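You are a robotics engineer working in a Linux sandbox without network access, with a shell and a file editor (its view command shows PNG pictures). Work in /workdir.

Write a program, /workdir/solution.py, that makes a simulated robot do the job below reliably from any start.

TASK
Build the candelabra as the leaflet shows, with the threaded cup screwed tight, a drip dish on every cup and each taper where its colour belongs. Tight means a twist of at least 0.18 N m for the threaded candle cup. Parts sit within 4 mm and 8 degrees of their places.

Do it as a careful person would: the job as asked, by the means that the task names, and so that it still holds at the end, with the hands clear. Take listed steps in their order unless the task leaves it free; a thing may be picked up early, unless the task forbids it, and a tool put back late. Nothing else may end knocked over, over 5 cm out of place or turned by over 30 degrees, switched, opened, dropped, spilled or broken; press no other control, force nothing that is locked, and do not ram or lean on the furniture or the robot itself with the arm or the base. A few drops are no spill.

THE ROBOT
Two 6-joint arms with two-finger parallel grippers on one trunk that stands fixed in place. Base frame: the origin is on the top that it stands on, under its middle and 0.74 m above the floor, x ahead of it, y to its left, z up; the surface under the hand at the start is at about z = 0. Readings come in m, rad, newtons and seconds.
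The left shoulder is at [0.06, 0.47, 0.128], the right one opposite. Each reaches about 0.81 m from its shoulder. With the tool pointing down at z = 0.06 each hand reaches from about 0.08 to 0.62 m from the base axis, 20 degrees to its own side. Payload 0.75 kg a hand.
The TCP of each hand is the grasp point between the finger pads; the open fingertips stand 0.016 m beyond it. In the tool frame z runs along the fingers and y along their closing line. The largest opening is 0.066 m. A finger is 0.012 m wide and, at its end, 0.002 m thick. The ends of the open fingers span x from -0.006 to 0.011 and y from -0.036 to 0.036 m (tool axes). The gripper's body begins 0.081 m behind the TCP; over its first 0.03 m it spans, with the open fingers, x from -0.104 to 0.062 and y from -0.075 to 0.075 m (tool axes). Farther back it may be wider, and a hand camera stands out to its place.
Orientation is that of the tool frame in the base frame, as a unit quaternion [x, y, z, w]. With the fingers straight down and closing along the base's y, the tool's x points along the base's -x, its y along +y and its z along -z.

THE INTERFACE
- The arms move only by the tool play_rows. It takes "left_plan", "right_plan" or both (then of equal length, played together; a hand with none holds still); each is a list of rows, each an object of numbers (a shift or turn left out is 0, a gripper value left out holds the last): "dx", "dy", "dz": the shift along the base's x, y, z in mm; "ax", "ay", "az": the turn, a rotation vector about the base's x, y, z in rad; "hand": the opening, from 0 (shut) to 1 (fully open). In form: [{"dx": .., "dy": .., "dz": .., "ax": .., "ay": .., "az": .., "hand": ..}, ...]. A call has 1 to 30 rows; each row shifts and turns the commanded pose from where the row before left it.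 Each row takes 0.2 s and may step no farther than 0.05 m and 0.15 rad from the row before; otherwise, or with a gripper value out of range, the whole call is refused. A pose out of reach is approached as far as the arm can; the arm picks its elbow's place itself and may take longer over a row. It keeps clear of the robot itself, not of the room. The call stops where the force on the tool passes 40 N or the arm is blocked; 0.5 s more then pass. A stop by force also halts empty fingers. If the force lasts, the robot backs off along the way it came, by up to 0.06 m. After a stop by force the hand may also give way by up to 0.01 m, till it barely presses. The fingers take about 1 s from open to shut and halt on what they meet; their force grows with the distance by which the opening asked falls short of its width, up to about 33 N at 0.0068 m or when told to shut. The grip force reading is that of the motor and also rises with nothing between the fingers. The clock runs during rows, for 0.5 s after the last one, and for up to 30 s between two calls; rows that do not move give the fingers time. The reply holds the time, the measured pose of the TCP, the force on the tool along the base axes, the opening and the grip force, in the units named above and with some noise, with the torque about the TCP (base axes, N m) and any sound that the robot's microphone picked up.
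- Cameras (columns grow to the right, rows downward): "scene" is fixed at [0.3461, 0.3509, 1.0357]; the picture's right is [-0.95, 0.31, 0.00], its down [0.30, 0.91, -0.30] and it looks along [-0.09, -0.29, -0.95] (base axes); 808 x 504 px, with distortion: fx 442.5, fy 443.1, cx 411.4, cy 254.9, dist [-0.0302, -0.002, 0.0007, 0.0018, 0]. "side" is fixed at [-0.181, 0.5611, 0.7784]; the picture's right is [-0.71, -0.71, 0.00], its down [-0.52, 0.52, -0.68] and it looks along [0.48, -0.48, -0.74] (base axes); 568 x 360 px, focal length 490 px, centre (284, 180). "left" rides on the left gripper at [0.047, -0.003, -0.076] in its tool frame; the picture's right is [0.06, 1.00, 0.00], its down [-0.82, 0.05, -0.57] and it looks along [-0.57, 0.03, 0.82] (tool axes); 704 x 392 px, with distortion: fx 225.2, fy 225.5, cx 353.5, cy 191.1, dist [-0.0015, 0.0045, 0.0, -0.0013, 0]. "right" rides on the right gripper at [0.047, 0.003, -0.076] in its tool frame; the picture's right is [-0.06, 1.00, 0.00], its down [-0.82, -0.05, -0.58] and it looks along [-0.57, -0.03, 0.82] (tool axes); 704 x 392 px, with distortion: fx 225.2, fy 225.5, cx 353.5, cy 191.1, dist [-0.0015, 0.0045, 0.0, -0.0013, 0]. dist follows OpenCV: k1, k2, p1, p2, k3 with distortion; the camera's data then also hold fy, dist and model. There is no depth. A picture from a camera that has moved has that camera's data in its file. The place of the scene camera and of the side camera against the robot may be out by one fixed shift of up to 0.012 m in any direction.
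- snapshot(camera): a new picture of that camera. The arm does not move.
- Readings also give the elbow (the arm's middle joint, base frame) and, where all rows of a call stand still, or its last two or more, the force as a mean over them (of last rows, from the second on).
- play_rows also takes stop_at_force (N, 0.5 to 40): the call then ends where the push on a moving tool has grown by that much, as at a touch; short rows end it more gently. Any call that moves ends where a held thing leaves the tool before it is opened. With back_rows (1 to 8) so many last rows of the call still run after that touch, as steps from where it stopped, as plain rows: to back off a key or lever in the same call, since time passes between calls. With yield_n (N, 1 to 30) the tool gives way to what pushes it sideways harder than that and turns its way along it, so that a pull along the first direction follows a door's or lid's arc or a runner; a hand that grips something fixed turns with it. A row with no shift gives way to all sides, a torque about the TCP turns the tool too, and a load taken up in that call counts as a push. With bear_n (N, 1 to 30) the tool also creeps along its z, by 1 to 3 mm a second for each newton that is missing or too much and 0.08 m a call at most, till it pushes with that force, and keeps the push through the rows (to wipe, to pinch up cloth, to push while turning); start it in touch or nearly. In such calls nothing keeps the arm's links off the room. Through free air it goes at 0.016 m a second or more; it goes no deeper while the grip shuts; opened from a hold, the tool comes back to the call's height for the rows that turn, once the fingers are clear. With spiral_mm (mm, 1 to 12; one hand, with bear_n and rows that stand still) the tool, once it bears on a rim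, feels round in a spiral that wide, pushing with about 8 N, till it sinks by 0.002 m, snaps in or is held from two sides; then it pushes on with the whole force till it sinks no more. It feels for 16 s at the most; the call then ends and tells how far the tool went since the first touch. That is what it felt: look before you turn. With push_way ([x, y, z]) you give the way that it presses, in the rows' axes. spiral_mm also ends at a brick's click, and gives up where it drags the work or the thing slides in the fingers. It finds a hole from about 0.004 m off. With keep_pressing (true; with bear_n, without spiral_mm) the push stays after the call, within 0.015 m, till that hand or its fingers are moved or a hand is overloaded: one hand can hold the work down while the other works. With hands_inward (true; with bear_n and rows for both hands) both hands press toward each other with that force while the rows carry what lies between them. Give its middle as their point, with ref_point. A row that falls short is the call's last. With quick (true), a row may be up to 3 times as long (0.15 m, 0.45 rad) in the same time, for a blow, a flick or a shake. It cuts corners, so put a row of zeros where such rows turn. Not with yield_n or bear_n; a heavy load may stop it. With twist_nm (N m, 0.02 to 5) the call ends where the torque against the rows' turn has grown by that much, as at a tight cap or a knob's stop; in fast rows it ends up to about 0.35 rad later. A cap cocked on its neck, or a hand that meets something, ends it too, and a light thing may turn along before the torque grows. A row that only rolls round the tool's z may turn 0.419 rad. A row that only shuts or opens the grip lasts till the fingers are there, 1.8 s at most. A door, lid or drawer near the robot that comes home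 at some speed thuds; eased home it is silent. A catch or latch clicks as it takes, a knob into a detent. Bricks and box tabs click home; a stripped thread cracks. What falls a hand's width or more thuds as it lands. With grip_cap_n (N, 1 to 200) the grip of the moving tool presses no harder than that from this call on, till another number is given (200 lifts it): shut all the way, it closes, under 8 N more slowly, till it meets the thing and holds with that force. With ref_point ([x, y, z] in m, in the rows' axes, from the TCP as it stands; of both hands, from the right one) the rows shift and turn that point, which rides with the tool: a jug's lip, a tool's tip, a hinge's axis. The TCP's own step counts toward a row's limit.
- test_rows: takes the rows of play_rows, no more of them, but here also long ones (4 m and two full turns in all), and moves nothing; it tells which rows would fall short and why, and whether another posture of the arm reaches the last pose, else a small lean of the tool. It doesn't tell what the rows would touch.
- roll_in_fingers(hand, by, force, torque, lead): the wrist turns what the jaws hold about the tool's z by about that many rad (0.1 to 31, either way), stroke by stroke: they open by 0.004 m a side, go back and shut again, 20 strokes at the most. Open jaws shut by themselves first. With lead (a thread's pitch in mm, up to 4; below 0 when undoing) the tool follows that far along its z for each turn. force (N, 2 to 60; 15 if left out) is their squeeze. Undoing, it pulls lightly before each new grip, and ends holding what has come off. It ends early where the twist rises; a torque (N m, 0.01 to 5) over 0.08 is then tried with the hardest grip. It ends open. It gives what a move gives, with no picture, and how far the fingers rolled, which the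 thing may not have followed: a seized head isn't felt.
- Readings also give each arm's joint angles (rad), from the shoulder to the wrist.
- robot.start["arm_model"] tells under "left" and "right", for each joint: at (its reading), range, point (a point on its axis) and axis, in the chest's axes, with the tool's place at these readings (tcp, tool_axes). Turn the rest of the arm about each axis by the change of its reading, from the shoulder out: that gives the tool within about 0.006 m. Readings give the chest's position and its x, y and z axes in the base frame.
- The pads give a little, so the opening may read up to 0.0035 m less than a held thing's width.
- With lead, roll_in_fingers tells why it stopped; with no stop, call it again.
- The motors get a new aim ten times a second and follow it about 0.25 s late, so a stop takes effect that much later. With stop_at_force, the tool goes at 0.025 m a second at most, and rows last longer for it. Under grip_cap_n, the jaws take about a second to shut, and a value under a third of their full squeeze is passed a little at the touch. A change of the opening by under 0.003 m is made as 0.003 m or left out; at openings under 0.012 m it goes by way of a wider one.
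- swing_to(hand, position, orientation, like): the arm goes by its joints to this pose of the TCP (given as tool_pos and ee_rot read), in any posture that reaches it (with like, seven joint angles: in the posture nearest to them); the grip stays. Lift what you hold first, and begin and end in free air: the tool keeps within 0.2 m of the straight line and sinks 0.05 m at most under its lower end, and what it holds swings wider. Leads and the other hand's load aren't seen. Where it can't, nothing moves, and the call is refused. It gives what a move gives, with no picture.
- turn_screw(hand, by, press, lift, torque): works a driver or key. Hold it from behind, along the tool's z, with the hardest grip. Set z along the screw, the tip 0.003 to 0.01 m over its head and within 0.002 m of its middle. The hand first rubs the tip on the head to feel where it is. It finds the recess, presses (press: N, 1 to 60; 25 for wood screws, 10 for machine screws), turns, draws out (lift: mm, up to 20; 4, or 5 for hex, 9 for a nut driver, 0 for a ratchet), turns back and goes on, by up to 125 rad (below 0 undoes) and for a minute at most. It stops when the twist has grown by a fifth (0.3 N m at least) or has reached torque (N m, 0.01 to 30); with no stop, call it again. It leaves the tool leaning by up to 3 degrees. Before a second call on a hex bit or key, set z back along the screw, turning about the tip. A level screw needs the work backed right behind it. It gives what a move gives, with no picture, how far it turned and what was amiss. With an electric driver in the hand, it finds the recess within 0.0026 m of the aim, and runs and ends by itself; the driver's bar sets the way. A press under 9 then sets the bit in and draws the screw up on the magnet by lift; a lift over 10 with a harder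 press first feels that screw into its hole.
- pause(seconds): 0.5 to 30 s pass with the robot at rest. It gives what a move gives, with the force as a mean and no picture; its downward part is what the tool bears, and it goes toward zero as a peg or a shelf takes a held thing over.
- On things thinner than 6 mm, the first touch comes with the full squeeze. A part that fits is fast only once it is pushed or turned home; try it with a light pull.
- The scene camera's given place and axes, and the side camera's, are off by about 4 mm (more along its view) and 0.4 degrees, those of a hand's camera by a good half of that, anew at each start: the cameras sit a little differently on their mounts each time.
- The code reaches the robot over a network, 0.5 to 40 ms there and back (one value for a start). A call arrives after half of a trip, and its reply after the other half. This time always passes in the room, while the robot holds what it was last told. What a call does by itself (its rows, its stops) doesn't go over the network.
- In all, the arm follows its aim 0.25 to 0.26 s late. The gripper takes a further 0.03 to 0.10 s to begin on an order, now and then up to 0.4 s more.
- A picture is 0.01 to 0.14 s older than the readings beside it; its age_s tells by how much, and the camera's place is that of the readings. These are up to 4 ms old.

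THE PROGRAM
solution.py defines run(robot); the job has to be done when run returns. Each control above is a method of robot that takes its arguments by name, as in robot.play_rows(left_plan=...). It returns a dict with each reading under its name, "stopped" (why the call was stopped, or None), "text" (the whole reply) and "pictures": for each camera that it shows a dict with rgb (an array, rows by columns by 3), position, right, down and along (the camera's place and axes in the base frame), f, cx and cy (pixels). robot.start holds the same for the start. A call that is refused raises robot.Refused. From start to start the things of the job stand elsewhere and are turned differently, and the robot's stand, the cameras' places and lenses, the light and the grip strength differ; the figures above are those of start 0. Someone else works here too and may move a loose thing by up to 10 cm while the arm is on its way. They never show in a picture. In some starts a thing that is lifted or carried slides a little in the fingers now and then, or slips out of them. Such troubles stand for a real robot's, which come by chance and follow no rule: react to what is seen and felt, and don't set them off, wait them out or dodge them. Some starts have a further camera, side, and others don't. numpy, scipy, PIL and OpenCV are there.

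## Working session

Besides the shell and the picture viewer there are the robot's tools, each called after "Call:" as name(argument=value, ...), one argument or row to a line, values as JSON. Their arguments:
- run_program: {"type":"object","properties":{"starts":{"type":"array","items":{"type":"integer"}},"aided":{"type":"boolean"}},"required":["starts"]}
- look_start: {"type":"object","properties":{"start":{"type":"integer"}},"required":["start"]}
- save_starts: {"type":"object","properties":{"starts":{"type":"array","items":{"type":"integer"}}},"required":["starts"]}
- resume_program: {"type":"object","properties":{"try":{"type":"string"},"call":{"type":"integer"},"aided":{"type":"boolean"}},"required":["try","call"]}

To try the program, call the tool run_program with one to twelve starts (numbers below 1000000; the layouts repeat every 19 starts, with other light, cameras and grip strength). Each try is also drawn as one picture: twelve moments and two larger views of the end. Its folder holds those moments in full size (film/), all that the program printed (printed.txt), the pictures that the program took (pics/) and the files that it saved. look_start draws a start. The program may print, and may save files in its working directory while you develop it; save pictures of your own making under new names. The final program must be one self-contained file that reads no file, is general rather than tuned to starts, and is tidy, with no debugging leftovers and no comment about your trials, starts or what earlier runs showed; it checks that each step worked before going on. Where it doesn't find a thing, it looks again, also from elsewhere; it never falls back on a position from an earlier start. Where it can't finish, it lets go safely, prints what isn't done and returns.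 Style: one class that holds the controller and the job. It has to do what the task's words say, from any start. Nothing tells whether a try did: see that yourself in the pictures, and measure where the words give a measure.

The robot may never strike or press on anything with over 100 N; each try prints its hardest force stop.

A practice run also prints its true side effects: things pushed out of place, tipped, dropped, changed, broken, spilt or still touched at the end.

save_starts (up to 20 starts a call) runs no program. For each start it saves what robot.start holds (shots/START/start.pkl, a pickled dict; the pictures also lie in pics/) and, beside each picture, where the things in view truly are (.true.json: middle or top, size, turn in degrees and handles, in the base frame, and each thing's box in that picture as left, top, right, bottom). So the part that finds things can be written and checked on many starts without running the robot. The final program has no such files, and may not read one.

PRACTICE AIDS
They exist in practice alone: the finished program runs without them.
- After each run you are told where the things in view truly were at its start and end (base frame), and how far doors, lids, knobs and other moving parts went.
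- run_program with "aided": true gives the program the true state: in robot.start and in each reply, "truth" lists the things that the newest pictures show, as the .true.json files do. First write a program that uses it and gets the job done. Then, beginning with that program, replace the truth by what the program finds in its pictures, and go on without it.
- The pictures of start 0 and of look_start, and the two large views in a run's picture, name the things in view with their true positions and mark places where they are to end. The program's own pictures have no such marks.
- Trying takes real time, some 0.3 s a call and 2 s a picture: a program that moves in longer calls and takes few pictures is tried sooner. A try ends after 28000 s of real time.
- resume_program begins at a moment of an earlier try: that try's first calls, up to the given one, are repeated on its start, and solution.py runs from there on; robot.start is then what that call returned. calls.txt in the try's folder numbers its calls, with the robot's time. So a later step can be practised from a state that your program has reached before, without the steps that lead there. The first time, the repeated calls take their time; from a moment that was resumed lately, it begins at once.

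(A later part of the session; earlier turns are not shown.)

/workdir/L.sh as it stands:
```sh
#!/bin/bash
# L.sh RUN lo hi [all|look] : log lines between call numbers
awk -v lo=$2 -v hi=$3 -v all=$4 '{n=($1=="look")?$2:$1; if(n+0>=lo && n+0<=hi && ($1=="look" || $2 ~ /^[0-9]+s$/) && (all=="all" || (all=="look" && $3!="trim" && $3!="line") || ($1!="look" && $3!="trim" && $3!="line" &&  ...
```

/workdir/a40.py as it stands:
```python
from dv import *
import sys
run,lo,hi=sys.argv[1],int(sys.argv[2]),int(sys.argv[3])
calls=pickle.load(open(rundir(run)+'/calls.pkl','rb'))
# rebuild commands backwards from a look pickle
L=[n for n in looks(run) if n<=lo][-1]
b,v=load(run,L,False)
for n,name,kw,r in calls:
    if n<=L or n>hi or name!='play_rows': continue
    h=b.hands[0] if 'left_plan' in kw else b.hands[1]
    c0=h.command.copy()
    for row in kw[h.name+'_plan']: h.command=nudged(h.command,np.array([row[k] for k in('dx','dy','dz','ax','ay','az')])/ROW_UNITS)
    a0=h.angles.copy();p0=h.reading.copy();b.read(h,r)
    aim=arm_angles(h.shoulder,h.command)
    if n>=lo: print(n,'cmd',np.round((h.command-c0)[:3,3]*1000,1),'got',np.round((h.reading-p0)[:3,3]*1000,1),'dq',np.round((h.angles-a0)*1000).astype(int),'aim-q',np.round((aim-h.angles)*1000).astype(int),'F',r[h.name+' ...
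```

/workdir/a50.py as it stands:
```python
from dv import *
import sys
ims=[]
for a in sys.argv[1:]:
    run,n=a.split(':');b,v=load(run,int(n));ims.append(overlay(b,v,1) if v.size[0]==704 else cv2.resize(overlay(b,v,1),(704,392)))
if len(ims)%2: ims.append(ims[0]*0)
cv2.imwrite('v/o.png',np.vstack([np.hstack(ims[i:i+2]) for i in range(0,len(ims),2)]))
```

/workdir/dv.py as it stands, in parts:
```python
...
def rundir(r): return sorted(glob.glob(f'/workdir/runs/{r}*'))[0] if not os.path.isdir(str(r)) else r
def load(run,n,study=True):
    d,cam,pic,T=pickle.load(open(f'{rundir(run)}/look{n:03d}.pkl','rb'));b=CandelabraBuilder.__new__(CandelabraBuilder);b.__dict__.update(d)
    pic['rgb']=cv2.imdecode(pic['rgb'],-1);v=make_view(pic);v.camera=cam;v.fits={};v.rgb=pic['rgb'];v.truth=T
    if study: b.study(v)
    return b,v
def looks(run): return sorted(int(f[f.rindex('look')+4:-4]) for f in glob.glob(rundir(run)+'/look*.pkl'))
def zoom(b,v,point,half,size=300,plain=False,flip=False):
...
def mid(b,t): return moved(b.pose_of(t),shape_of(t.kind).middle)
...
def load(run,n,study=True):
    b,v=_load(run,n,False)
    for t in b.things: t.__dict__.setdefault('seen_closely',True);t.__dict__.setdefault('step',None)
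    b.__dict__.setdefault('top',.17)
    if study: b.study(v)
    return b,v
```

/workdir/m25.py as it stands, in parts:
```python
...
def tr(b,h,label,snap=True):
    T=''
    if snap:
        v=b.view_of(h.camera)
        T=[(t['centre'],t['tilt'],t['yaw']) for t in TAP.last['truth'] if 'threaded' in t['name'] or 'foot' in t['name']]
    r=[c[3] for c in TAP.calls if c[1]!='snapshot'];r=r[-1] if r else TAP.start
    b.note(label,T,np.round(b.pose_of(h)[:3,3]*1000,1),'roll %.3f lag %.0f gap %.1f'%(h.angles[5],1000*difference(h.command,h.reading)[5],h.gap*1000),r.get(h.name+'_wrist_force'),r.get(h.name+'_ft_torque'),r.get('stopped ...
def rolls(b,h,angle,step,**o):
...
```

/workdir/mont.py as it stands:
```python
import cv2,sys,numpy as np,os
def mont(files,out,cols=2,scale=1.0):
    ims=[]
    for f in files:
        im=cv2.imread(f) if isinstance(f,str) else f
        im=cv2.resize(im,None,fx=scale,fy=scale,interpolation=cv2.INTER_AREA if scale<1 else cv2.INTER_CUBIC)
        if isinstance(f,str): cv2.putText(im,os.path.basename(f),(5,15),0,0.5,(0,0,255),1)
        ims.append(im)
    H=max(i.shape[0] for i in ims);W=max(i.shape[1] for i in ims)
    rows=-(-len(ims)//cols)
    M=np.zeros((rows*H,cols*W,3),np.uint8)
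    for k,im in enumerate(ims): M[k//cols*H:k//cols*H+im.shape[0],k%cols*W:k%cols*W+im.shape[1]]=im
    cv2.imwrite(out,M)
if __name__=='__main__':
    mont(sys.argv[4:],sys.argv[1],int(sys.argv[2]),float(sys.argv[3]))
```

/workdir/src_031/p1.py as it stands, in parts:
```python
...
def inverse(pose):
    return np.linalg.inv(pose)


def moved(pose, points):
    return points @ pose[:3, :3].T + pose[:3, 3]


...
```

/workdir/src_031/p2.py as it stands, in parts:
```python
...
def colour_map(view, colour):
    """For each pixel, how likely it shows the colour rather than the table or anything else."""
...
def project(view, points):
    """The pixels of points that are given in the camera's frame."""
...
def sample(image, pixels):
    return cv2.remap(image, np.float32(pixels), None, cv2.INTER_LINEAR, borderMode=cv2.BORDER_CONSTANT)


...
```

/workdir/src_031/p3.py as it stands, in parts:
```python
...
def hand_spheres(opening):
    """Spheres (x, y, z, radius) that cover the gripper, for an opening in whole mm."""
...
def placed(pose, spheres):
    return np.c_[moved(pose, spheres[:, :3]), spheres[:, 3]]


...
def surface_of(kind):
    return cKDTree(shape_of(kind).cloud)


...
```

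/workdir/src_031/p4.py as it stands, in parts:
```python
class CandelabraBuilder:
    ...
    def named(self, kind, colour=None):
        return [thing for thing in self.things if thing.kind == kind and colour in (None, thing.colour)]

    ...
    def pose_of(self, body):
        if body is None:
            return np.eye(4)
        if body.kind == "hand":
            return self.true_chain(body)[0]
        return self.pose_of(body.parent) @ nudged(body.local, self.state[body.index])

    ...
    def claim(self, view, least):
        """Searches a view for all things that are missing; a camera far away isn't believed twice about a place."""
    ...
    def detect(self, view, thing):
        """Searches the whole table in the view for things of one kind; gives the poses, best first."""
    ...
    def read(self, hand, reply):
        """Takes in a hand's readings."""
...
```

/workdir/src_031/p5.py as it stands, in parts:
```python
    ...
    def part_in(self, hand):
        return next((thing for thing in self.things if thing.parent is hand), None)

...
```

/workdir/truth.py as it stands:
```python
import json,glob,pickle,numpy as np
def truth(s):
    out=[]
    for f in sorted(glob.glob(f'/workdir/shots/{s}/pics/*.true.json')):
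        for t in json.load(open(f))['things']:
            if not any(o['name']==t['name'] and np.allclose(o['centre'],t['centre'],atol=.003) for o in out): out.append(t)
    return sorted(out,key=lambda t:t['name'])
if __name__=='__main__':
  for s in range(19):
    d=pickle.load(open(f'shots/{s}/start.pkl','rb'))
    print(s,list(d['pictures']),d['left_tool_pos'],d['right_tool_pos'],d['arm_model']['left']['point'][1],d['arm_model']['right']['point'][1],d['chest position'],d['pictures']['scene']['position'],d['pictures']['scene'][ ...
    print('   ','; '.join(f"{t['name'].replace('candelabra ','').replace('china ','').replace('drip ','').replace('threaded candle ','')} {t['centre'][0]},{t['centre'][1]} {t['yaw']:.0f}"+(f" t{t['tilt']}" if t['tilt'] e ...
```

```bash
cd /workdir && ./L.sh 031_start7 33 62 look; python a40.py 031_start7 36 44; ./L.sh 031_start8 455 480 look; python - <<'E'
from dv import *
for run,lo,hi in(('031_start8',456,472),('031_start7',44,44)):
  for n,name,kw,r in pickle.load(open(rundir(run)+'/calls.pkl','rb')):
    if lo<=n<=hi and name!='snapshot':
        h='left' if 'left_plan' in kw or kw.get('hand')=='left' else 'right'
        print(n,name,len(kw.get(h+'_plan',[])),r[h+'_tool_pos'],r[h+'_joint angles'],r[h+'_wrist_force'],r.get('stopped') or '')
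        if n in(459,44): print(r['text'][:500])
E
python a50.py 031_start7:36 031_start7:41 031_start7:7 031_start7:33 2>&1 | tail -1; ls runs/031_start7/look0[0-4]*
```

```text
33 82s CHK
 look 33 right: lea!52 foo+85 lon+86 sho+88 col+65 dis+100 pos+87
33 82s arrange [0.0, 0.0, 0.0] 0 inf 0.61
33 82s arrange [0.0, 0.0, 0.0] 1 79.03 0.61
33 82s CHK
33 82s leg long arm left 1 6.29 46.02
 look 40 left: lon+63 bea+70 dis!76 dis!97
 look 42 left: lon+58 bea!54 dis+78 dis!49
44 113s accept stopped in row 2 (left hand): the force on the tool passed its limit at 47 N (the readings are from after the stop); the commanded pose is now the measured
44 113s TROUBLE the left arm was stopped on its way
44 113s CHK
45 115s leg long arm left 1 7.77 45.96
 look 48 left: lon+64 bea+76 dis!78 dis+89
 look 50 left: lon+59 bea!38 dis+68
52 121s accept stopped in row 2 (left hand): the force on the tool passed its limit at 56 N (the readings are from after the stop); the commanded pose is now the measured
52 121s TROUBLE the left arm was stopped on its way
52 121s CHK
53 123s leg long arm left 1 8.78 45.93
 look 56 left: lon+68 bea!49 dis!86 dis!55
 look 58 left: lon+66 bea+83
61 131s TROUBLE something is in the left hand's way
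61 131s CHK
62 132s leg long arm left 1 9.94 45.91
36 cmd [-58.8 -25.8  -3.9] got [-58.4 -26.4  -2.2] dq [-201 -104   79  -35   77   76] aim-q [ -6 -20  -5   0  13   9] F [4.2, -3.0, 3.3]
38 cmd [-137.8 -353.2 -172.9] got [-142.4 -354.  -167.6] dq [-1470   146   702  -991  -832  1718] aim-q [ 5  7 -4  0  2  7] F [1.4, 1.1, 3.1]
39 cmd [-63.9   8.1 -29.7] got [-62.2   8.1 -30.9] dq [-245   31  123 -170 -143  307] aim-q [-2  0 -4  4  2 -6] F [1.6, 0.6, 3.9]
41 cmd [ -1.7   0.3 -39.2] got [ -3.2   0.3 -39.5] dq [ -17  179   59 -241  -74  323] aim-q [ 8 -1 -7 19  8 -9] F [1.7, -0.6, 2.5]
43 cmd [  4.7  -1.8 -20. ] got [ 3.1 -6.7 -8.9] dq [  19   83    4 -128   16  159] aim-q [ 11  32   3   7 -15  44] F [-1.4, 10.9, 34.6]
44 cmd [ -1.7   6.1 -11. ] got [-0.1 -1.7 -0.2] dq [ -3   6   3 -29   0  20] aim-q [  4  61  10  21 -36  67] F [5.0, 11.5, 34.5]
455 712s down [-1.1 -1.2 -13.0 | 0.0 0.0 0.0]
455 712s lowered 0 [-1.1 -1.2 -13.0 | -3.1 1.0 1.5]
 look 456 right: foo+96 lon!48 sho+68 cup+68 bea+63 col+98 dis+51 dis+97 dis+83 MISSING leaflet
456 712s looked 0 [-0.7 -3.0 -16.7 | -24.8 -11.7 2.2]
 look 458 right: foo+96 lon+61 sho+72 cup+76 bea!57 col+91 dis+56 dis+98 dis+89 MISSING leaflet
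459 718s accept out of reach
459 718s TROUBLE the right arm was stopped on its way
459 718s CHK
462 724s accept out of reach
462 724s TROUBLE the right arm was stopped on its way
462 724s CHK
464 725s accept out of reach
464 725s TROUBLE the right arm was stopped on its way
464 725s CHK
466 730s accept stopped in row 14 (right hand): the arm was blocked (arm near the robot's body); the commanded pose is now the measured one
466 730s TROUBLE the right arm was stopped on its way
466 730s CHK
468 732s accept out of reach
468 732s TROUBLE the right arm was stopped on its way
468 732s CHK
470 733s accept out of reach
470 733s TROUBLE the right arm was stopped on its way
470 733s CHK
 look 473 right: foo+96 tap+67 dis+71 MISSING leaflet
475 744s down [-0.2 0.0 -1.6 | 0.0 0.0 0.0]
478 746s CHK
 look 478 right: foo+74 dis+100 MISSING leaflet
479 747s leg dish left 1 1.88 27.00
457 play_rows 5 [0.1736, 0.0409, 0.2174] [1.25, 0.41, 0.0, 1.08, 0.276, 1.408, -1.035] [-2.7, -7.1, -3.6] 
459 play_rows 9 [0.1723, 0.0499, 0.2195] [1.335, 0.686, 0.0, 0.559, 0.061, 1.84, -0.897] [-2.4, -13.0, -5.8] 
time_s: 718.0
left_tool_pos: [0.2231, 0.567, 0.2812]
left_ee_rot: [-0.246, 0.969, 0.005, 0.015]
left_wrist_force: [-0.3, 0.5, -0.1]
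left_ft_torque: [0.01, 0.01, 0.04]
left_finger_gap: 0.0616
left_gripper_force: 0.0
left_joint angles: [-0.536, -0.559, 0.0, 1.904, 0.0, 1.766, -0.04]
left_elbow: [-0.033, 0.414, 0.4141]
right_tool_pos: [0.1723, 0.0499, 0.2195]
right_ee_rot: [0.901, -0.431, -0.035, -0.022]
right_wrist_force: [-2.4, -13.0, -5.8]
right_ft_torque: [0.2, -0.01, -0.01]
right_finger_gap: 0
460 play_rows 3 [0.1717, 0.0498, 0.2398] [1.337, 0.726, 0.0, 0.412, 0.063, 1.925, -0.883] [-2.4, -11.0, -5.7] 
461 swing_to 0 [0.1719, 0.0506, 0.2356] [1.337, 0.73, 0.0, 0.419, 0.063, 1.922, -0.881] [0.5, 4.6, 3.5] 
462 play_rows 18 [0.1746, 0.0316, 0.2492] [1.339, 0.723, 0.0, 0.38, 0.023, 2.019, -0.716] [-1.9, -9.8, -5.0] 
463 swing_to 0 [0.1743, 0.0317, 0.2492] [1.339, 0.723, 0.0, 0.379, 0.023, 2.021, -0.716] [-0.3, -1.4, -1.7] 
464 play_rows 8 [0.1748, 0.0315, 0.2513] [1.339, 0.731, 0.0, 0.354, 0.021, 2.035, -0.716] [-2.5, -9.2, -4.7] 
465 swing_to 0 [0.1746, 0.0319, 0.25] [1.339, 0.731, 0.0, 0.361, 0.021, 2.03, -0.716] [-0.7, -4.1, -4.2] 
466 play_rows 17 [0.1823, 0.0217, 0.2606] [1.321, 0.672, 0.0, 0.436, 0.017, 2.009, -1.173] [4.0, 13.4, 5.7] stopped in row 14 (right hand): the arm was blocked (arm near the robot's body); the commanded pose is now the measured one
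467 swing_to 0 [0.1827, 0.0212, 0.2617] [1.321, 0.672, 0.0, 0.429, 0.014, 2.014, -1.173] [-1.6, -4.9, -5.3] 
468 play_rows 8 [0.1791, 0.0271, 0.252] [1.337, 0.75, 0.0, 0.316, -0.007, 2.073, -1.04] [-0.4, -1.4, 0.0] 
469 swing_to 0 [0.1799, 0.0288, 0.2452] [1.339, 0.768, 0.0, 0.309, -0.012, 2.077, -1.037] [2.6, 8.8, 2.1] 
470 play_rows 4 [0.1809, 0.0297, 0.2365] [1.339, 0.754, 0.0, 0.368, -0.014, 2.046, -1.042] [1.8, 6.8, 3.8] 
471 swing_to 0 [0.1807, 0.0295, 0.2385] [1.339, 0.757, 0.0, 0.354, -0.014, 2.053, -1.042] [-1.5, -6.0, -4.3] 
472 play_rows 28 [0.3367, 0.0415, 0.0626] [1.082, 1.089, 0.0, 0.321, -0.023, 1.773, -0.155] [-3.0, -7.8, 0.8] 
44 play_rows 2 [0.0179, 0.2094, 0.0322] [1.178, -0.089, 0.0, 2.786, 1.576, 0.768, -2.553] [5.0, 11.5, 34.5] stopped in row 2 (left hand): the force on the tool passed its limit at 47 N (the readings are from after the stop); the commanded pose is now the measured one
time_s: 113.3
left_tool_pos: [0.0179, 0.2094, 0.0322]
left_ee_rot: [0.835, 0.355, -0.385, 0.17]
left_wrist_force: [5.0, 11.5, 34.5]
left_ft_torque: [0.81, 0.37, -0.16]
left_finger_gap: 0.0563
left_gripper_force: 1.0
left_joint angles: [1.178, -0.089, 0.0, 2.786, 1.576, 0.768, -2.553]
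left_elbow: [0.072, 0.4399, 0.432]
right_tool_pos: [0.2174, -0.5672, 0.2798]
right_ee_rot: [0.266, 0.964, -0.001, -0.007]
right_wrist_force: [0.2, 0.3, 0.0]
right_ft_torque: [-0.06, 0.03, -0.01]
right_finger_gap: 0.
FileNotFoundError: [Errno 2] No such file or directory: '/workdir/runs/031_start7/look036.pkl'
runs/031_start7/look006.pkl
runs/031_start7/look007.pkl
runs/031_start7/look010.pkl
runs/031_start7/look013.pkl
runs/031_start7/look018.pkl
runs/031_start7/look021.pkl
runs/031_start7/look024.pkl
runs/031_start7/look027.pkl
runs/031_start7/look033.pkl
runs/031_start7/look040.pkl
runs/031_start7/look042.pkl
runs/031_start7/look048.pkl
```

```bash
cd /workdir && python a50.py 031_start7:40 031_start7:42 031_start8:456 031_start8:458; ./L.sh 031_start8 427 456 all | tail -32; ls runs/031_start7/film | head -20
```

```text
 look 427 right: lon+66 sho+67 cup+87 bea+87 col+90 dis+73 dis+79 dis+65 MISSING leaflet
427 674s left [-0.197, -0.582, -0.36]
427 674s CHK
427 674s leg dish right 1 2.73 26.73
 look 430 right: foo+60 lon+59 sho+67 cup+72 bea+56 col+85 tap+76 rac+81 dis+100 dis+59 dis!41 dis+56 dis+70 MISSING leaflet
 look 433 right: foo+63 lon+63 sho+59 cup+56 bea+90 col+86 rac+90 dis!38 dis+76 dis!30 dis!43 dis+60 MISSING leaflet
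435 686s grip dish 53.00
 look 437 right: foo+64 lon+61 sho+63 cup+74 bea!48 col!55 tap+81 rac+60 dis+68 dis+39 dis+73 dis+59 dis+68 MISSING leaflet
 look 441 right: foo+93 lon+74 sho+64 cup+68 bea!96 col+94 dis+59 dis+96 dis+89 dis+76 MISSING leaflet
 look 443 right: foo+96 lon+87 sho+73 cup+75 bea!88 col+87 dis+57 dis+96 dis+88 MISSING leaflet
443 700s line [-0.6 1.6 -10.9 | -0.0 0.5 -0.0]
444 702s trim [-0.6 1.4 -3.2 | -0.0 0.5 0.2]
445 703s trim [-0.4 0.1 -2.8 | -0.3 0.6 0.1]
446 705s trim [0.1 -0.0 -1.6 | -0.3 0.5 0.2]
 look 447 right: foo+96 lon+62 sho+65 cup+86 bea!79 col+90 dis+61 dis+97 dis+87 MISSING leaflet
447 705s line [-0.1 -0.0 -1.9 | -0.3 0.6 0.3]
448 706s down [-0.3 -0.1 -25.4 | 0.0 0.0 0.0]
449 707s down [-0.3 0.3 -23.7 | 0.0 0.0 0.0]
450 708s down [-0.6 0.3 -22.0 | 0.0 0.0 0.0]
451 709s down [-1.0 -0.4 -19.1 | 0.0 0.0 0.0]
452 710s down [-0.8 -0.9 -14.0 | 0.0 0.0 0.0]
453 711s down [-0.8 -1.0 -14.0 | 0.0 0.0 0.0]
454 712s down [-0.8 -1.0 -13.8 | 0.0 0.0 0.0]
455 712s down [-1.1 -1.2 -13.0 | 0.0 0.0 0.0]
455 712s lowered 0 [-1.1 -1.2 -13.0 | -3.1 1.0 1.5]
 look 456 right: foo+96 lon!48 sho+68 cup+68 bea+63 col+98 dis+51 dis+97 dis+83 MISSING leaflet
456 712s looked 0 [-0.7 -3.0 -16.7 | -24.8 -11.7 2.2]
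00_0s.png
01_13s.png
02_26s.png
03_39s.png
04_51s.png
05_65s.png
06_81s.png
07_107s.png
08_120s.png
09_135s.png
10_159s.png
11_175s.png
```

View /workdir/v/o.png

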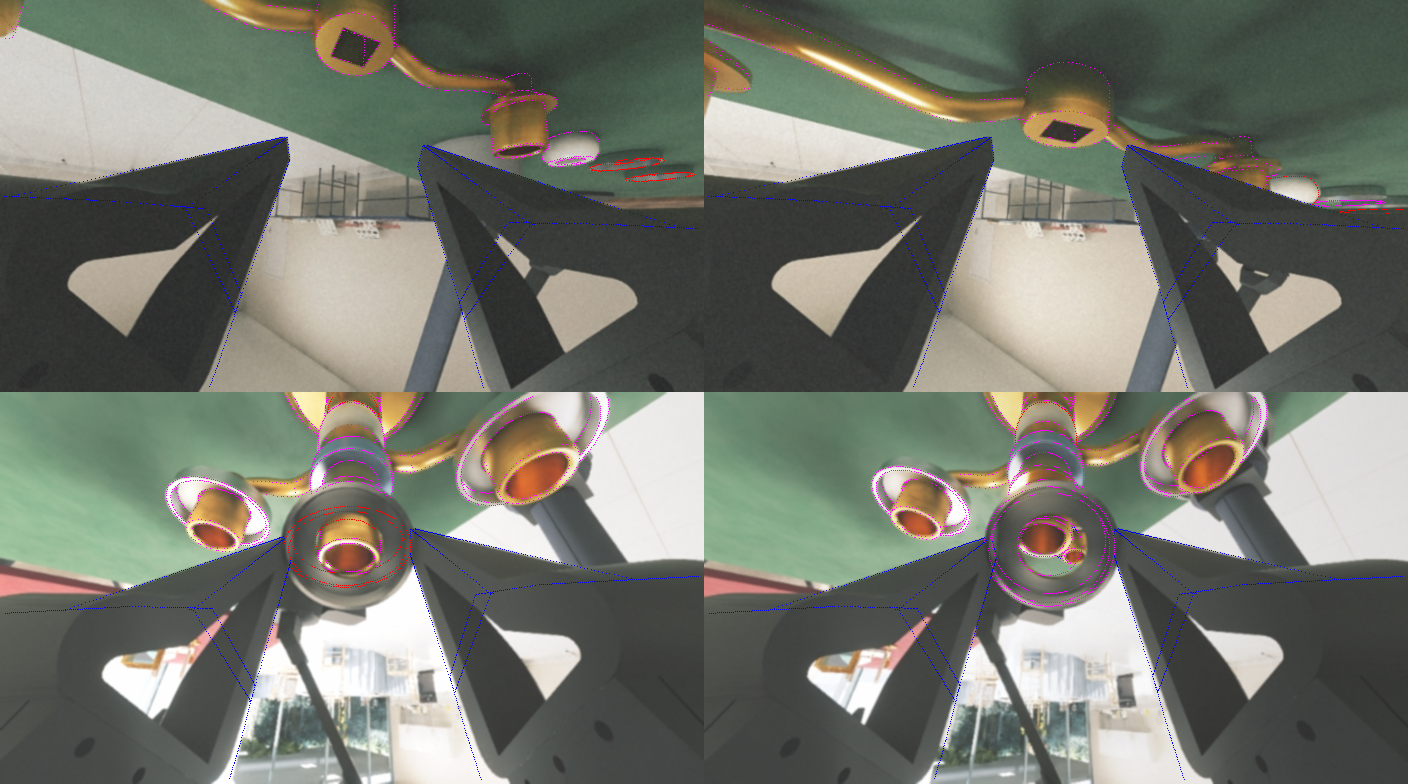

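```bash
cd /workdir && python - <<'E'
from dv import *
run='031_start7'
b,v=load(run,42);h=b.hands[0];arm=b.named('long arm')[0]
calls={c[0]:c for c in pickle.load(open(rundir(run)+'/calls.pkl','rb'))}
print([t for t in v.truth if 'long' in t['name']], mid(b,arm)*1000,np.degrees(np.arctan2(*b.pose_of(arm)[1::-1,0])))
def rep(tool):
    S=hand_spheres(56);g=placed(inverse(b.pose_of(arm))@tool,S);d,i=surface_of('long arm').query(g[:,:3]);d-=S[:,3];o=np.argsort(d)[:3]
    for k in o: print('  gap %.1f'%(d[k]*1000),'tool',S[k]*1000,'arm',surface_of('long arm').data[i[k]]*1000)
    g=placed(tool,S);k=np.argmin(g[:,2]-g[:,3]);print('  head',(g[k,2]-g[k,3])*1000,S[k]*1000); S2=S[S[:,3]>0];g=placed(tool,S2);k=np.argmin(g[:,2]-g[:,3]);print('  body head',(g[k,2]-g[k,3])*1000,S2[k]*1000)
print(inverse(b.pose_of(arm))@b.attempt);rep(b.attempt)
for n in(43,44): b.read(h,calls[n][3]);print(n,b.pose_of(h)[:3,3]*1000,b.attempt[:3,3]*1000);rep(b.pose_of(h))
T=b.pose_of(h);print(T[:3,:3].T@[5,11.5,34.5],T[:3,:3].T@[.81,.37,-.16])
print([(n,c[3]['left_wrist_force'],c[3]['left_ft_torque']) for n,c in calls.items() if c[1]=='play_rows' and n in(41,43,44,49,51,52,57,59,60,61)])
E
```

```text
[{'name': 'long candelabra arm', 'centre': [0.013, 0.217, 0.023], 'size': [0.258, 0.038, 0.046], 'yaw': -65.0, 'tilt': 0, 'foot_top_z': [0.0, 0.046]}] [ 12.54 215.55  22.94] 114.9962017889434
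[[ 0.24 -0.94 -0.25  0.  ]
 [-0.65 -0.35  0.68 -0.  ]
 [-0.72  0.   -0.69  0.02]
 [ 0.    0.    0.    1.  ]]
  gap 1.3 tool [  6.61 -28.    -6.5    0.  ] arm [30.5  -2.65 19.3 ]
  gap 1.8 tool [  4.66 -40.52  -8.71   0.  ] arm [43.67  1.44 22.51]
  gap 2.9 tool [-2.39 29.88 12.47  0.  ] arm [-28.99  -2.65  13.28]
  head 1.6742063558701468 [ 8.15 29.75 16.    0.  ]
  body head 17.1326601197637 [ 56.  15. -76.  14.]
43 [ 16.11 213.92  29.28] [ 16.03 218.65  18.66]
  gap 2.1 tool [ 3.17 28.88 16.    0.  ] arm [-32.83  -2.65  14.51]
  gap 2.1 tool [ 3.17 28.88 16.    0.  ] arm [-32.83  -2.65  14.51]
  gap 2.1 tool [ 3.17 28.88 16.    0.  ] arm [-32.83  -2.65  14.51]
  head 12.281464810566703 [ 8.15 29.75 16.    0.  ]
  body head 25.248827375957404 [ 56.  15. -76.  14.]
44 [ 16.23 212.28  29.13] [ 16.03 218.65  18.66]
  gap 1.6 tool [-2.39 29.88 12.47  0.  ] arm [-36.7   -1.44  22.06]
  gap 2.0 tool [ 3.17 28.88 16.    0.  ] arm [-36.67  -2.65  15.73]
  gap 2.0 tool [ 3.17 28.88 16.    0.  ] arm [-36.67  -2.65  15.73]
  head 12.245947412873742 [ 8.15 29.75 16.    0.  ]
  body head 24.411669186194736 [ 56.  15. -76.  14.]
[-17.7   -4.4  -31.86] [ 0.67  0.33 -0.51]
[(41, [1.7, -0.6, 2.5], [0.0, 0.13, -0.14]), (43, [-1.4, 10.9, 34.6], [0.84, 0.24, 0.04]), (44, [5.0, 11.5, 34.5], [0.81, 0.37, -0.16]), (49, [1.1, -0.9, 3.3], [-0.01, 0.15, -0.12]), (51, [-0.8, 12.8, 36.5], [0.88, 0.25, -0.01]), (52, [7.5, 9.9, 29.7], [0.19, 0.27, -0.13]), (57, [-1.3, -0.9, 2.6], [0.01, 0.02, -0.03]), (59, [-2.8, 0.0, 16.8], [0.6, 0.15, 0.09]), (60, [2.4, -4.7, 26.0], [1.05, 0.95, -0.14]), (61, [-1.9, -2.0, 5.3], [0.23, -0.1, 0.09])]
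```

View /workdir/runs/031_start7/film/08_120s.png

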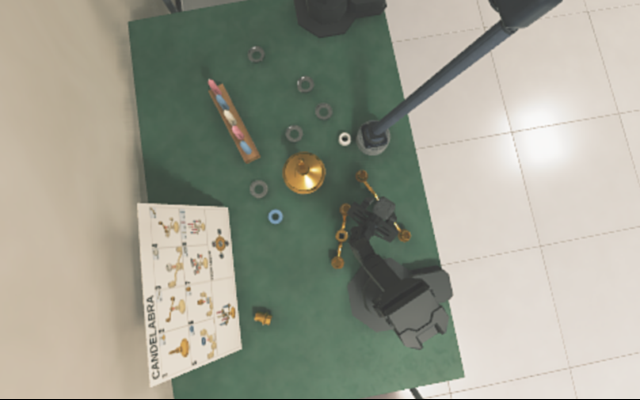

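```bash
cd /workdir && ./L.sh 031_start4 496 530 all | cut -c1-150; ./L.sh 031_start4 577 625 | cut -c1-120 | grep -v down| head -20; ./L.sh 031_start10 491 524 look | grep -v down; ./L.sh 031_start11 660 692 look | cut -c1-150;  ./L.sh 031_start11 27 85 | head -30
```

```text
 look 496 right: lea+68 lon+91 cup+98 tap+90 dis+75 dis+94 dis+91
496 793s left [0.084, 0.09, 0.055]
496 793s CHK
496 793s leg taper right 1 3.82 45.89
 look 499 right: lea+60 foo!49 tap+70 tap+96 tap+59 tap+96 rac!91
 look 501 right: lea!18 foo!32 sho+73 tap+61 tap+95 tap+97 tap+96 rac!84
505 809s grip taper 17.80
 look 507 right: foo+64 lon+77 tap+94 tap+38 tap+92 rac!91
 look 510 right: lea!36 cup+92 tap!34 tap+89 dis+77
 look 512 right: lea!39 lon+91 sho+61 cup+93 tap+67 tap+88 dis+94 dis+92
512 819s line [3.8 14.9 -0.9 | -11.4 -3.0 0.2]
514 823s trim [2.2 -4.0 -8.7 | -0.8 -0.1 -0.7]
515 825s trim [1.9 -4.7 -8.4 | -1.7 -0.3 -0.5]
516 826s trim [1.8 -3.6 -7.7 | -2.4 -0.2 -0.6]
517 828s trim [1.0 -0.3 -7.1 | -2.8 -0.0 -0.6]
518 829s trim [0.9 -0.1 -7.0 | -3.0 0.2 -0.7]
 look 519 right: lea!47 lon+79 cup+79 tap+62 tap+87 dis+90 dis+82
519 829s line [-0.0 0.7 -7.9 | -2.8 0.5 -1.3]
521 832s trim [-0.1 -3.6 -8.7 | -0.7 0.5 -0.3]
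522 834s trim [-0.2 -4.1 -8.3 | -1.6 0.5 0.0]
523 835s trim [0.5 -1.7 -7.5 | -2.1 0.4 0.1]
524 836s trim [0.8 -0.8 -7.3 | -2.6 0.7 0.1]
525 838s trim [0.8 0.3 -6.7 | -2.7 0.8 -0.0]
 look 526 right: lea!48 lon+76 cup+84 tap+59 tap+89 dis+89 dis+83
526 838s line [0.1 0.8 -7.4 | -2.7 0.9 -0.2]
528 841s trim [0.1 -2.6 -8.3 | -0.4 0.4 -0.2]
529 842s trim [-0.0 -3.6 -8.2 | -1.3 0.4 -0.1]
530 844s trim [0.4 -2.3 -7.5 | -1.7 0.6 -0.2]
577 904s TROUBLE the taper can't be lined up
602 933s lowered 0 [-0.0 -0.2 -23.3 | -1.1 1.4 -1.4]
603 933s looked 0 [-0.2 -1.4 -21.3 | -2.4 1.5 -0.9]
613 946s lowered 1 [0.6 -1.5 -21.6 | -1.8 0.8 0.9]
614 946s looked 1 [0.8 -1.2 -21.8 | -1.4 0.8 0.8]
621 953s lowered 2 [-0.5 0.3 -25.5 | 0.1 1.4 -0.1]
622 953s looked 2 [-0.3 0.2 -25.9 | 0.3 1.5 -0.3]
 look 491 right: lea+80 lon+89 sho+66 cup+88 dis!12 dis+98 dis+91
491 788s left [-0.229, 0.166, 0.005]
491 788s CHK
491 788s leg taper right 1 4.97 39.79
 look 494 right: tap+99 tap+97 tap+93 tap+99 tap+100 rac+78
 look 496 right: tap+98 tap+90 tap+98 tap+96 tap+98 rac+97
499 802s grip taper 17.30
 look 501 right: tap+99 tap+96 tap+91 tap+84 tap+99
 look 505 right: lea+94 tap+92
505 814s TROUBLE the long arm is out of sight
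505 814s CHK
 look 508 right: lea+92 tap+95 dis+92 dis+100
 look 510 right: lea+85 lon!41 tap+91 dis+97 dis+100
 look 515 right: lea+87 lon!42 tap+96 dis+99 dis+97
520 834s lowered 0 [-0.4 0.8 -0.9 | 0.8 -0.6 -0.5]
 look 521 right: lea+88 lon+56 tap+98 dis+99
521 834s looked 0 [-0.1 1.0 -0.6 | 0.4 -0.1 -0.7]
 look 524 right: lea+66 tap+99
524 837s left [-0.001, 0.029, 0.009]
524 837s CHK
524 837s leg taper right 1 1.52 14.89
660 1158s down [0.1 0.2 -16.1 | 0.0 0.0 0.0]
661 1159s down [0.3 0.3 -9.5 | 0.0 0.0 0.0]
662 1160s down [-0.1 0.2 -7.4 | 0.0 0.0 0.0]
663 1160s down [-0.1 0.2 -2.5 | 0.0 0.0 0.0]
664 1161s down [-0.3 -0.2 -2.5 | 0.0 0.0 0.0]
664 1161s lowered 0 [-0.3 -0.2 -2.5 | -0.9 0.6 -0.3]
 look 665 right: lea+70 lon+72 sho!44 tap!0 tap+88 dis+95 dis+89
665 1161s looked 0 [0.1 0.0 -2.3 | -0.8 0.6 -0.3]
 look 668 right: lea+70 sho!33 tap+79 tap+96 dis+100 dis+89
668 1165s left [0.372, 0.154, 0.062]
668 1165s CHK
668 1165s TROUBLE no taper can be brought to its place
668 1165s CHK
 look 675 left: rac+77 MISSING taper
 look 681 right: lea+77 foo+98 lon+71 rac+66 MISSING taper
681 1203s TROUBLE no taper can be brought to its place
681 1203s CHK
 look 684 right: lea+63 foo+94 lon+72 tap+97 rac+95 dis+60 MISSING taper
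 look 687 scene: lea+91 foo+91 lon+56 sho+83 cup+97 bea+100 col!52 tap!45 tap+82 tap+95 tap+94 rac!48 dis+84 dis+69 dis+87 dis+71 dis+83 MISSING taper
 look 688 side: lea+80 foo+90 lon+73 sho+83 cup+76 bea+94 col+74 tap+73 tap+79 tap+86 tap+77 rac!52 dis+76 dis+69 dis+100 dis+69 dis+80
688 1217s leg taper right 1 4.79 35.01
 look 691 right: lea!38 tap!3 rac+91 MISSING taper
691 1227s TROUBLE the taper isn't where it was
691 1227s CHK
 look 692 right: lea!41 rac+93 MISSING taper
692 1227s TROUBLE no taper can be brought to its place
692 1227s Traceback (most recent call last):
692 1227s real 1999 cpu 299
85 220s arrange [0.0, 0.0, 0.0] 0 inf 0.24
85 220s arrange [0.0, 0.0, 0.0] 1 inf 0.24
85 220s arrange [0.02, -0.035, 0.0] 0 inf 0.30
85 220s arrange [0.02, -0.035, 0.0] 1 inf 0.30
85 220s arrange [-0.0, -0.04, 0.0] 0 inf 0.37
85 220s arrange [-0.0, -0.04, 0.0] 1 inf 0.37
85 220s arrange [0.035, -0.02, 0.0] 0 inf 0.24
85 220s arrange [0.035, -0.02, 0.0] 1 inf 0.24
85 220s arrange [-0.02, -0.035, 0.0] 0 inf 0.45
85 220s arrange [-0.02, -0.035, 0.0] 1 inf 0.45
85 220s arrange [-0.035, -0.02, 0.0] 0 inf 0.50
85 220s arrange [-0.035, -0.02, 0.0] 1 inf 0.50
85 220s arrange [0.035, 0.02, 0.0] 0 inf 0.16
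85 220s arrange [0.035, 0.02, 0.0] 1 inf 0.16
85 220s arrange [-0.04, 0.0, 0.0] 0 inf 0.45
85 220s arrange [-0.04, 0.0, 0.0] 1 inf 0.45
85 220s arrange [0.02, 0.035, 0.0] 0 inf 0.15
85 220s arrange [0.02, 0.035, 0.0] 1 inf 0.15
85 220s arrange [-0.035, 0.02, 0.0] 0 inf 0.32
85 220s arrange [-0.035, 0.02, 0.0] 1 inf 0.32
85 220s arrange [0.0, 0.04, 0.0] 0 inf 0.16
85 220s arrange [0.0, 0.04, 0.0] 1 inf 0.16
85 220s arrange [-0.02, 0.035, 0.0] 0 inf 0.21
85 220s arrange [-0.02, 0.035, 0.0] 1 inf 0.21
85 220s arrange [-0.04, -0.069, 0.0] 0 inf 0.95
85 220s arrange [-0.04, -0.069, 0.0] 1 inf 0.95
85 220s arrange [-0.069, -0.04, 0.0] 0 inf 1.42
85 220s arrange [-0.069, -0.04, 0.0] 1 inf 1.42
85 220s arrange [-0.08, 0.0, 0.0] 0 inf 1.30
85 220s arrange [-0.08, 0.0, 0.0] 1 inf 1.30
```

```bash
cd /workdir && python a50.py 031_start4:507 031_start4:519 031_start10:505 031_start11:691; python a40.py 031_start4 519 526; python - <<'E'
from dv import *
for n in (519,602+1):
  b,v=load('031_start4',n);h=b.hands[1];print(h.angles,b.pose_of(h)[:3,3],[t for t in v.truth if 'pink' in t['name']],mid(b,b.part_in(h)))
for n in (7,27,85,691):
  b,v=load('031_start11',[x for x in looks('031_start11') if x<=n][-1],False);print(n,[(t.colour,np.round(mid(b,t)*1000).tolist(),round(b.pose_of(t)[2,2],2)) for t in b.named('taper') if t.local is not None],[(t['name'],t['centre']) for t in v.truth if 'cream' in t['name']])
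E
./L.sh 031_start11 0 85 look | grep -v arrange | cut -c1-200 | awk '{print $1,$2,$3,$(NF-1),$NF}' | tr '\n' ';'
```

```text
520 cmd [-5.   9.6 25.5] got [0.3 3.2 0.8] dq [  15   11  -46 -160   18  169] aim-q [  2   3 -20  -9   8   6] F [-5.2, -6.6, 0.0]
521 cmd [ 0.2 -0.3 -6. ] got [-0.1  3.   0.3] dq [  3   7  -6  14  -6 -22] aim-q [-1  0  3  0  1  1] F [0.7, -0.5, 5.5]
522 cmd [-0.  -2.5 -6.1] got [ 0.3 -0.4 -0.3] dq [ -1  -5  18  41 -21 -35] aim-q [-3  0 11 -8  8 -3] F [3.9, 2.7, 12.4]
523 cmd [-0.2 -2.9 -5.8] got [-0.7 -3.  -0.5] dq [ -3 -11  24  36 -12 -35] aim-q [-4  7 14 -9  7 -8] F [2.3, 3.7, 12.8]
524 cmd [ 0.4 -1.2 -5.3] got [-0.4 -1.5 -0.3] dq [ -1  -7  18  34 -13 -36] aim-q [ -5  15  12 -15  11  -3] F [3.3, 2.5, 16.1]
525 cmd [ 0.6 -0.5 -5.1] got [ 0.  -1.1 -0.6] dq [ -2  -3   7  13  -1 -17] aim-q [ -5  22  16  -3   4 -14] F [2.1, 1.3, 18.1]
[ 0.91  0.41  1.34  0.93  0.5  -1.23] [0.39 0.08 0.23] [{'name': 'pink taper', 'centre': [0.389, 0.076, 0.235], 'size': [0.02, 0.02, 0.12], 'yaw': 2.0, 'tilt': 6, 'foot_top_z': [0.174, 0.296]}, {'name': 'pink taper', 'centre': [0.465, -0.098, 0.068], 'size': [0.02, 0.02, 0.12], 'yaw': 12.0, 'tilt': 0, 'foot_top_z': [0.008, 0.128]}] [0.39 0.07 0.25]
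[ 0.81  0.55  1.2   1.25  0.83 -1.6 ] [0.39 0.08 0.22] [{'name': 'pink taper', 'centre': [0.388, 0.082, 0.236], 'size': [0.02, 0.02, 0.12], 'yaw': 17.0, 'tilt': 12, 'foot_top_z': [0.175, 0.298]}, {'name': 'pink taper', 'centre': [0.465, -0.098, 0.068], 'size': [0.02, 0.02, 0.12], 'yaw': 12.0, 'tilt': 0, 'foot_top_z': [0.008, 0.128]}] [0.39 0.08 0.24]
7 [('pink', [360.0, -75.0, 68.0], np.float64(1.0)), ('pink', [357.0, -231.0, 68.0], np.float64(1.0)), ('blue', [366.0, -186.0, 68.0], np.float64(1.0)), ('blue', [370.0, -27.0, 68.0], np.float64(1.0))] [('cream taper', [0.364, -0.116, 0.068])]
27 [('pink', [360.0, -67.0, 68.0], np.float64(1.0)), ('pink', [356.0, -222.0, 68.0], np.float64(1.0)), ('blue', [363.0, -176.0, 68.0], np.float64(1.0)), ('blue', [364.0, -17.0, 69.0], np.float64(1.0))] [('cream taper', [0.364, -0.116, 0.068])]
85 [('pink', [360.0, -66.0, 68.0], np.float64(1.0)), ('pink', [357.0, -222.0, 68.0], np.float64(1.0)), ('blue', [359.0, -172.0, 69.0], np.float64(1.0)), ('blue', [362.0, -14.0, 68.0], np.float64(1.0)), ('cream', [398.0, -105.0, 10.0], np.float64(0.0))] [('cream taper', [0.364, -0.116, 0.068])]
691 [('pink', [252.0, 215.0, 214.0], np.float64(1.0)), ('pink', [244.0, 54.0, 213.0], np.float64(1.0)), ('blue', [359.0, 131.0, 171.0], np.float64(1.0)), ('blue', [139.0, 138.0, 171.0], np.float64(1.0)), ('cream', [432.0, -91.0, 10.0], np.float64(-0.0))] [('cream taper', [0.364, -0.117, 0.068])]
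look 6 scene: MISSING taper;look 7 side: MISSING taper;look 10 left: MISSING taper;look 13 left: MISSING taper;look 18 right: MISSING taper;look 21 right: MISSING taper;23 57s CHK 57s CHK;look 24 scene: MISSING taper;look 25 side: MISSING taper;look 29 left: MISSING taper;look 35 right: MISSING taper;look 41 left: MISSING taper;look 47 right: MISSING taper;look 52 left: MISSING taper;look 57 right: MISSING taper;look 62 left: MISSING taper;look 67 right: MISSING taper;look 72 left: MISSING taper;look 75 scene: MISSING taper;look 76 side: dis+63 dis+81;look 79 left: dis+78 pos+89;85 220s CHK 220s CHK;look 85 right: dis+87 pos+71;85 220s CHK 220s CHK;85 220s leg 1.37 14.94;
```

View /workdir/v/o.png

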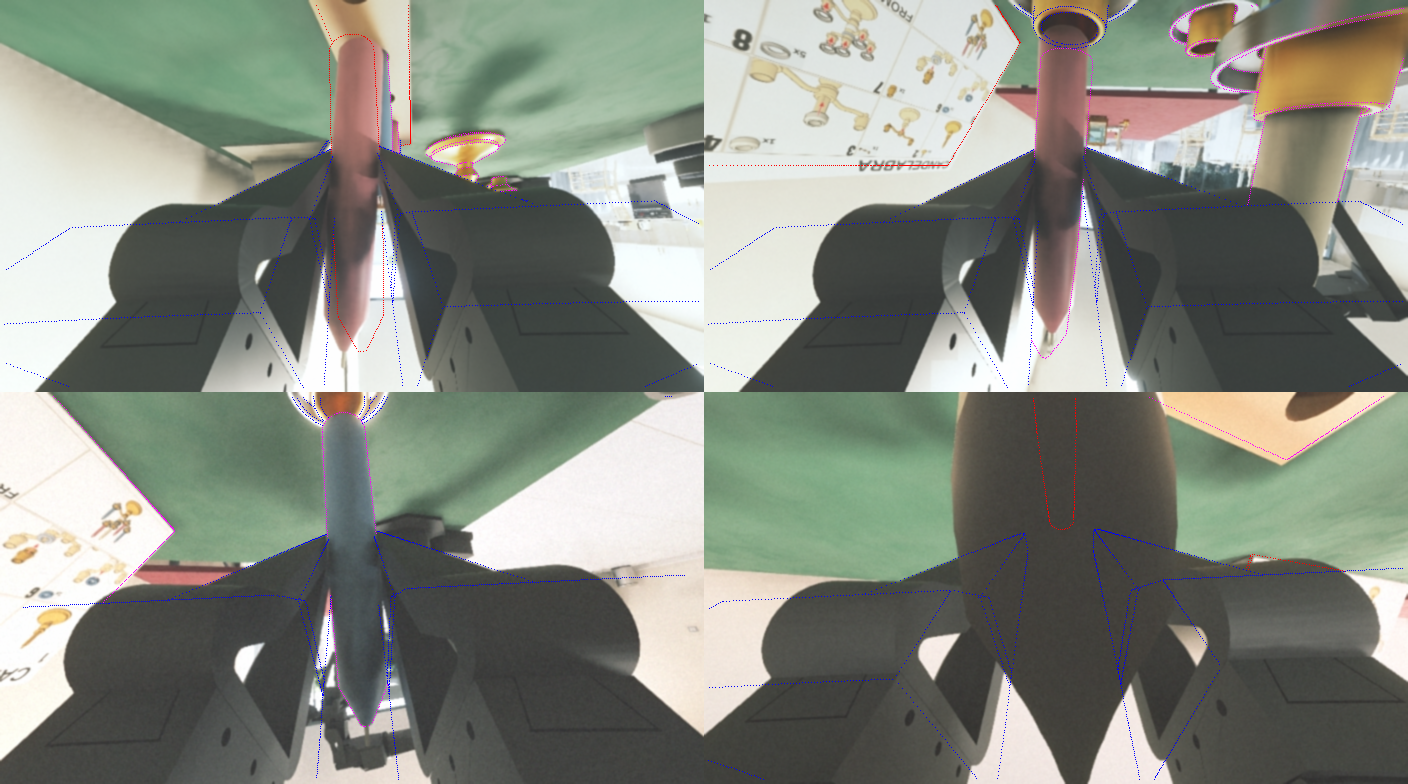

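```bash
cd /workdir && python - <<'E'
from dv import *
ims=[];ims2=[]
for n in (6,7,18,21,35,47):
    b,v=load('031_start11',n)
    if n<8: b.claim(v,.62)
    t=b.named('taper','cream')[0];p=np.array([.362,-.118,.068])
    ims.append(zoom(b,v,p,.11,240));cm=colour_map(v,'cream');rgb=v.rgb;v.rgb=np.uint8(np.dstack([cm,colour_map(v,'wood'),cm])*255);ims2.append(zoom(b,v,p,.11,240,plain=True));v.rgb=rgb
    px=project(v,moved(inverse(b.pose_of(v.camera)),p+np.outer([-.02,0,.02,.04],[0,0,1])))
    print(n,v.camera.kind,sample(v.tints,px[None])[0].tolist().__repr__()[:0],np.round(sample(v.tints,px[None])[0],2).tolist(),sample(v.image,px[None])[0][1])
    if t.local is None: print('   ',[(round(s,2),round(f.agreement,2),np.round(P[:3,3]*1000).tolist()) for s,f,P in b.detect(v,t)[:3]])
cv2.imwrite('v/z.png',np.vstack([np.hstack(ims),np.hstack(ims2)]))
E
```

```text
6 scene  [[0.3400000035762787, 0.07999999821186066, 0.23999999463558197], [0.3100000023841858, 0.10999999940395355, 0.3199999928474426], [0.23999999463558197, 0.11999999731779099, 0.3400000035762787], [0.20999999344348907, 0.10999999940395355, 0.2800000011920929]] [204.24 195.01 176.52]
    [(np.float64(0.19), np.float64(0.13), [683.0, 162.0, 8.0]), (np.float64(0.09), np.float64(0.02), [683.0, 15.0, 8.0]), (np.float64(0.08), np.float64(0.02), [683.0, 33.0, 8.0])]
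7 side  [[0.3100000023841858, 0.05999999865889549, 0.5199999809265137], [0.2800000011920929, 0.07999999821186066, 0.5799999833106995], [0.25999999046325684, 0.11999999731779099, 0.6100000143051147], [0.25999999046325684, 0.10999999940395355, 0.5899999737739563]] [222.12 215.54 193.7 ]
    [(np.float64(0.13), np.float64(0.29), [674.0, -24.0, 8.0]), (np.float64(0.12), np.float64(0.19), [674.0, -38.0, 8.0]), (np.float64(0.11), np.float64(0.09), [673.0, 40.0, 8.0])]
18 right  [[0.20999999344348907, 0.12999999523162842, -0.8100000023841858], [0.25999999046325684, 0.10000000149011612, -0.44999998807907104], [0.2800000011920929, 0.09000000357627869, 0.1599999964237213], [0.28999999165534973, 0.07999999821186066, 0.20999999344348907]] [113.97 108.97  96.7 ]
    [(np.float64(0.24), np.float64(0.11), [662.0, 48.0, 8.0]), (np.float64(0.23), np.float64(0.1), [683.0, 72.0, 8.0]), (np.float64(0.22), np.float64(0.15), [674.0, 60.0, 8.0])]
21 right  [[0.23999999463558197, 0.10999999940395355, -0.4300000071525574], [0.2199999988079071, 0.15000000596046448, -0.5099999904632568], [0.20000000298023224, 0.15000000596046448, -0.46000000834465027], [0.20999999344348907, 0.14000000059604645, -0.5099999904632568]] [82.8  83.07 78.74]
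    [(np.float64(0.38), np.float64(0.32), [537.0, 143.0, 8.0]), (np.float64(0.37), np.float64(0.36), [548.0, 150.0, 8.0]), (np.float64(0.29), np.float64(0.22), [510.0, 124.0, 8.0])]
35 right  [[0.05000000074505806, 0.25, -0.05999999865889549], [0.05000000074505806, 0.25, -0.0], [0.07000000029802322, 0.23999999463558197, 0.03999999910593033], [0.25, 0.019999999552965164, -0.009999999776482582]] [163.68 183.23 197.09]
    [(np.float64(0.55), np.float64(0.66), [342.0, -166.0, 8.0]), (np.float64(0.54), np.float64(0.59), [342.0, -184.0, 8.0]), (np.float64(0.53), np.float64(0.61), [343.0, -159.0, 7.0])]
47 right  [[0.0, 0.0, 0.0], [0.0, 0.0, 0.0], [0.0, 0.0, 0.0], [0.0, 0.0, 0.0]] [0. 0. 0.]
    [(np.float64(0.29), np.float64(0.18), [-35.0, 605.0, 8.0]), (np.float64(0.28), np.float64(0.29), [-70.0, 456.0, 8.0]), (np.float64(0.28), np.float64(0.31), [-62.0, 441.0, 8.0])]
```

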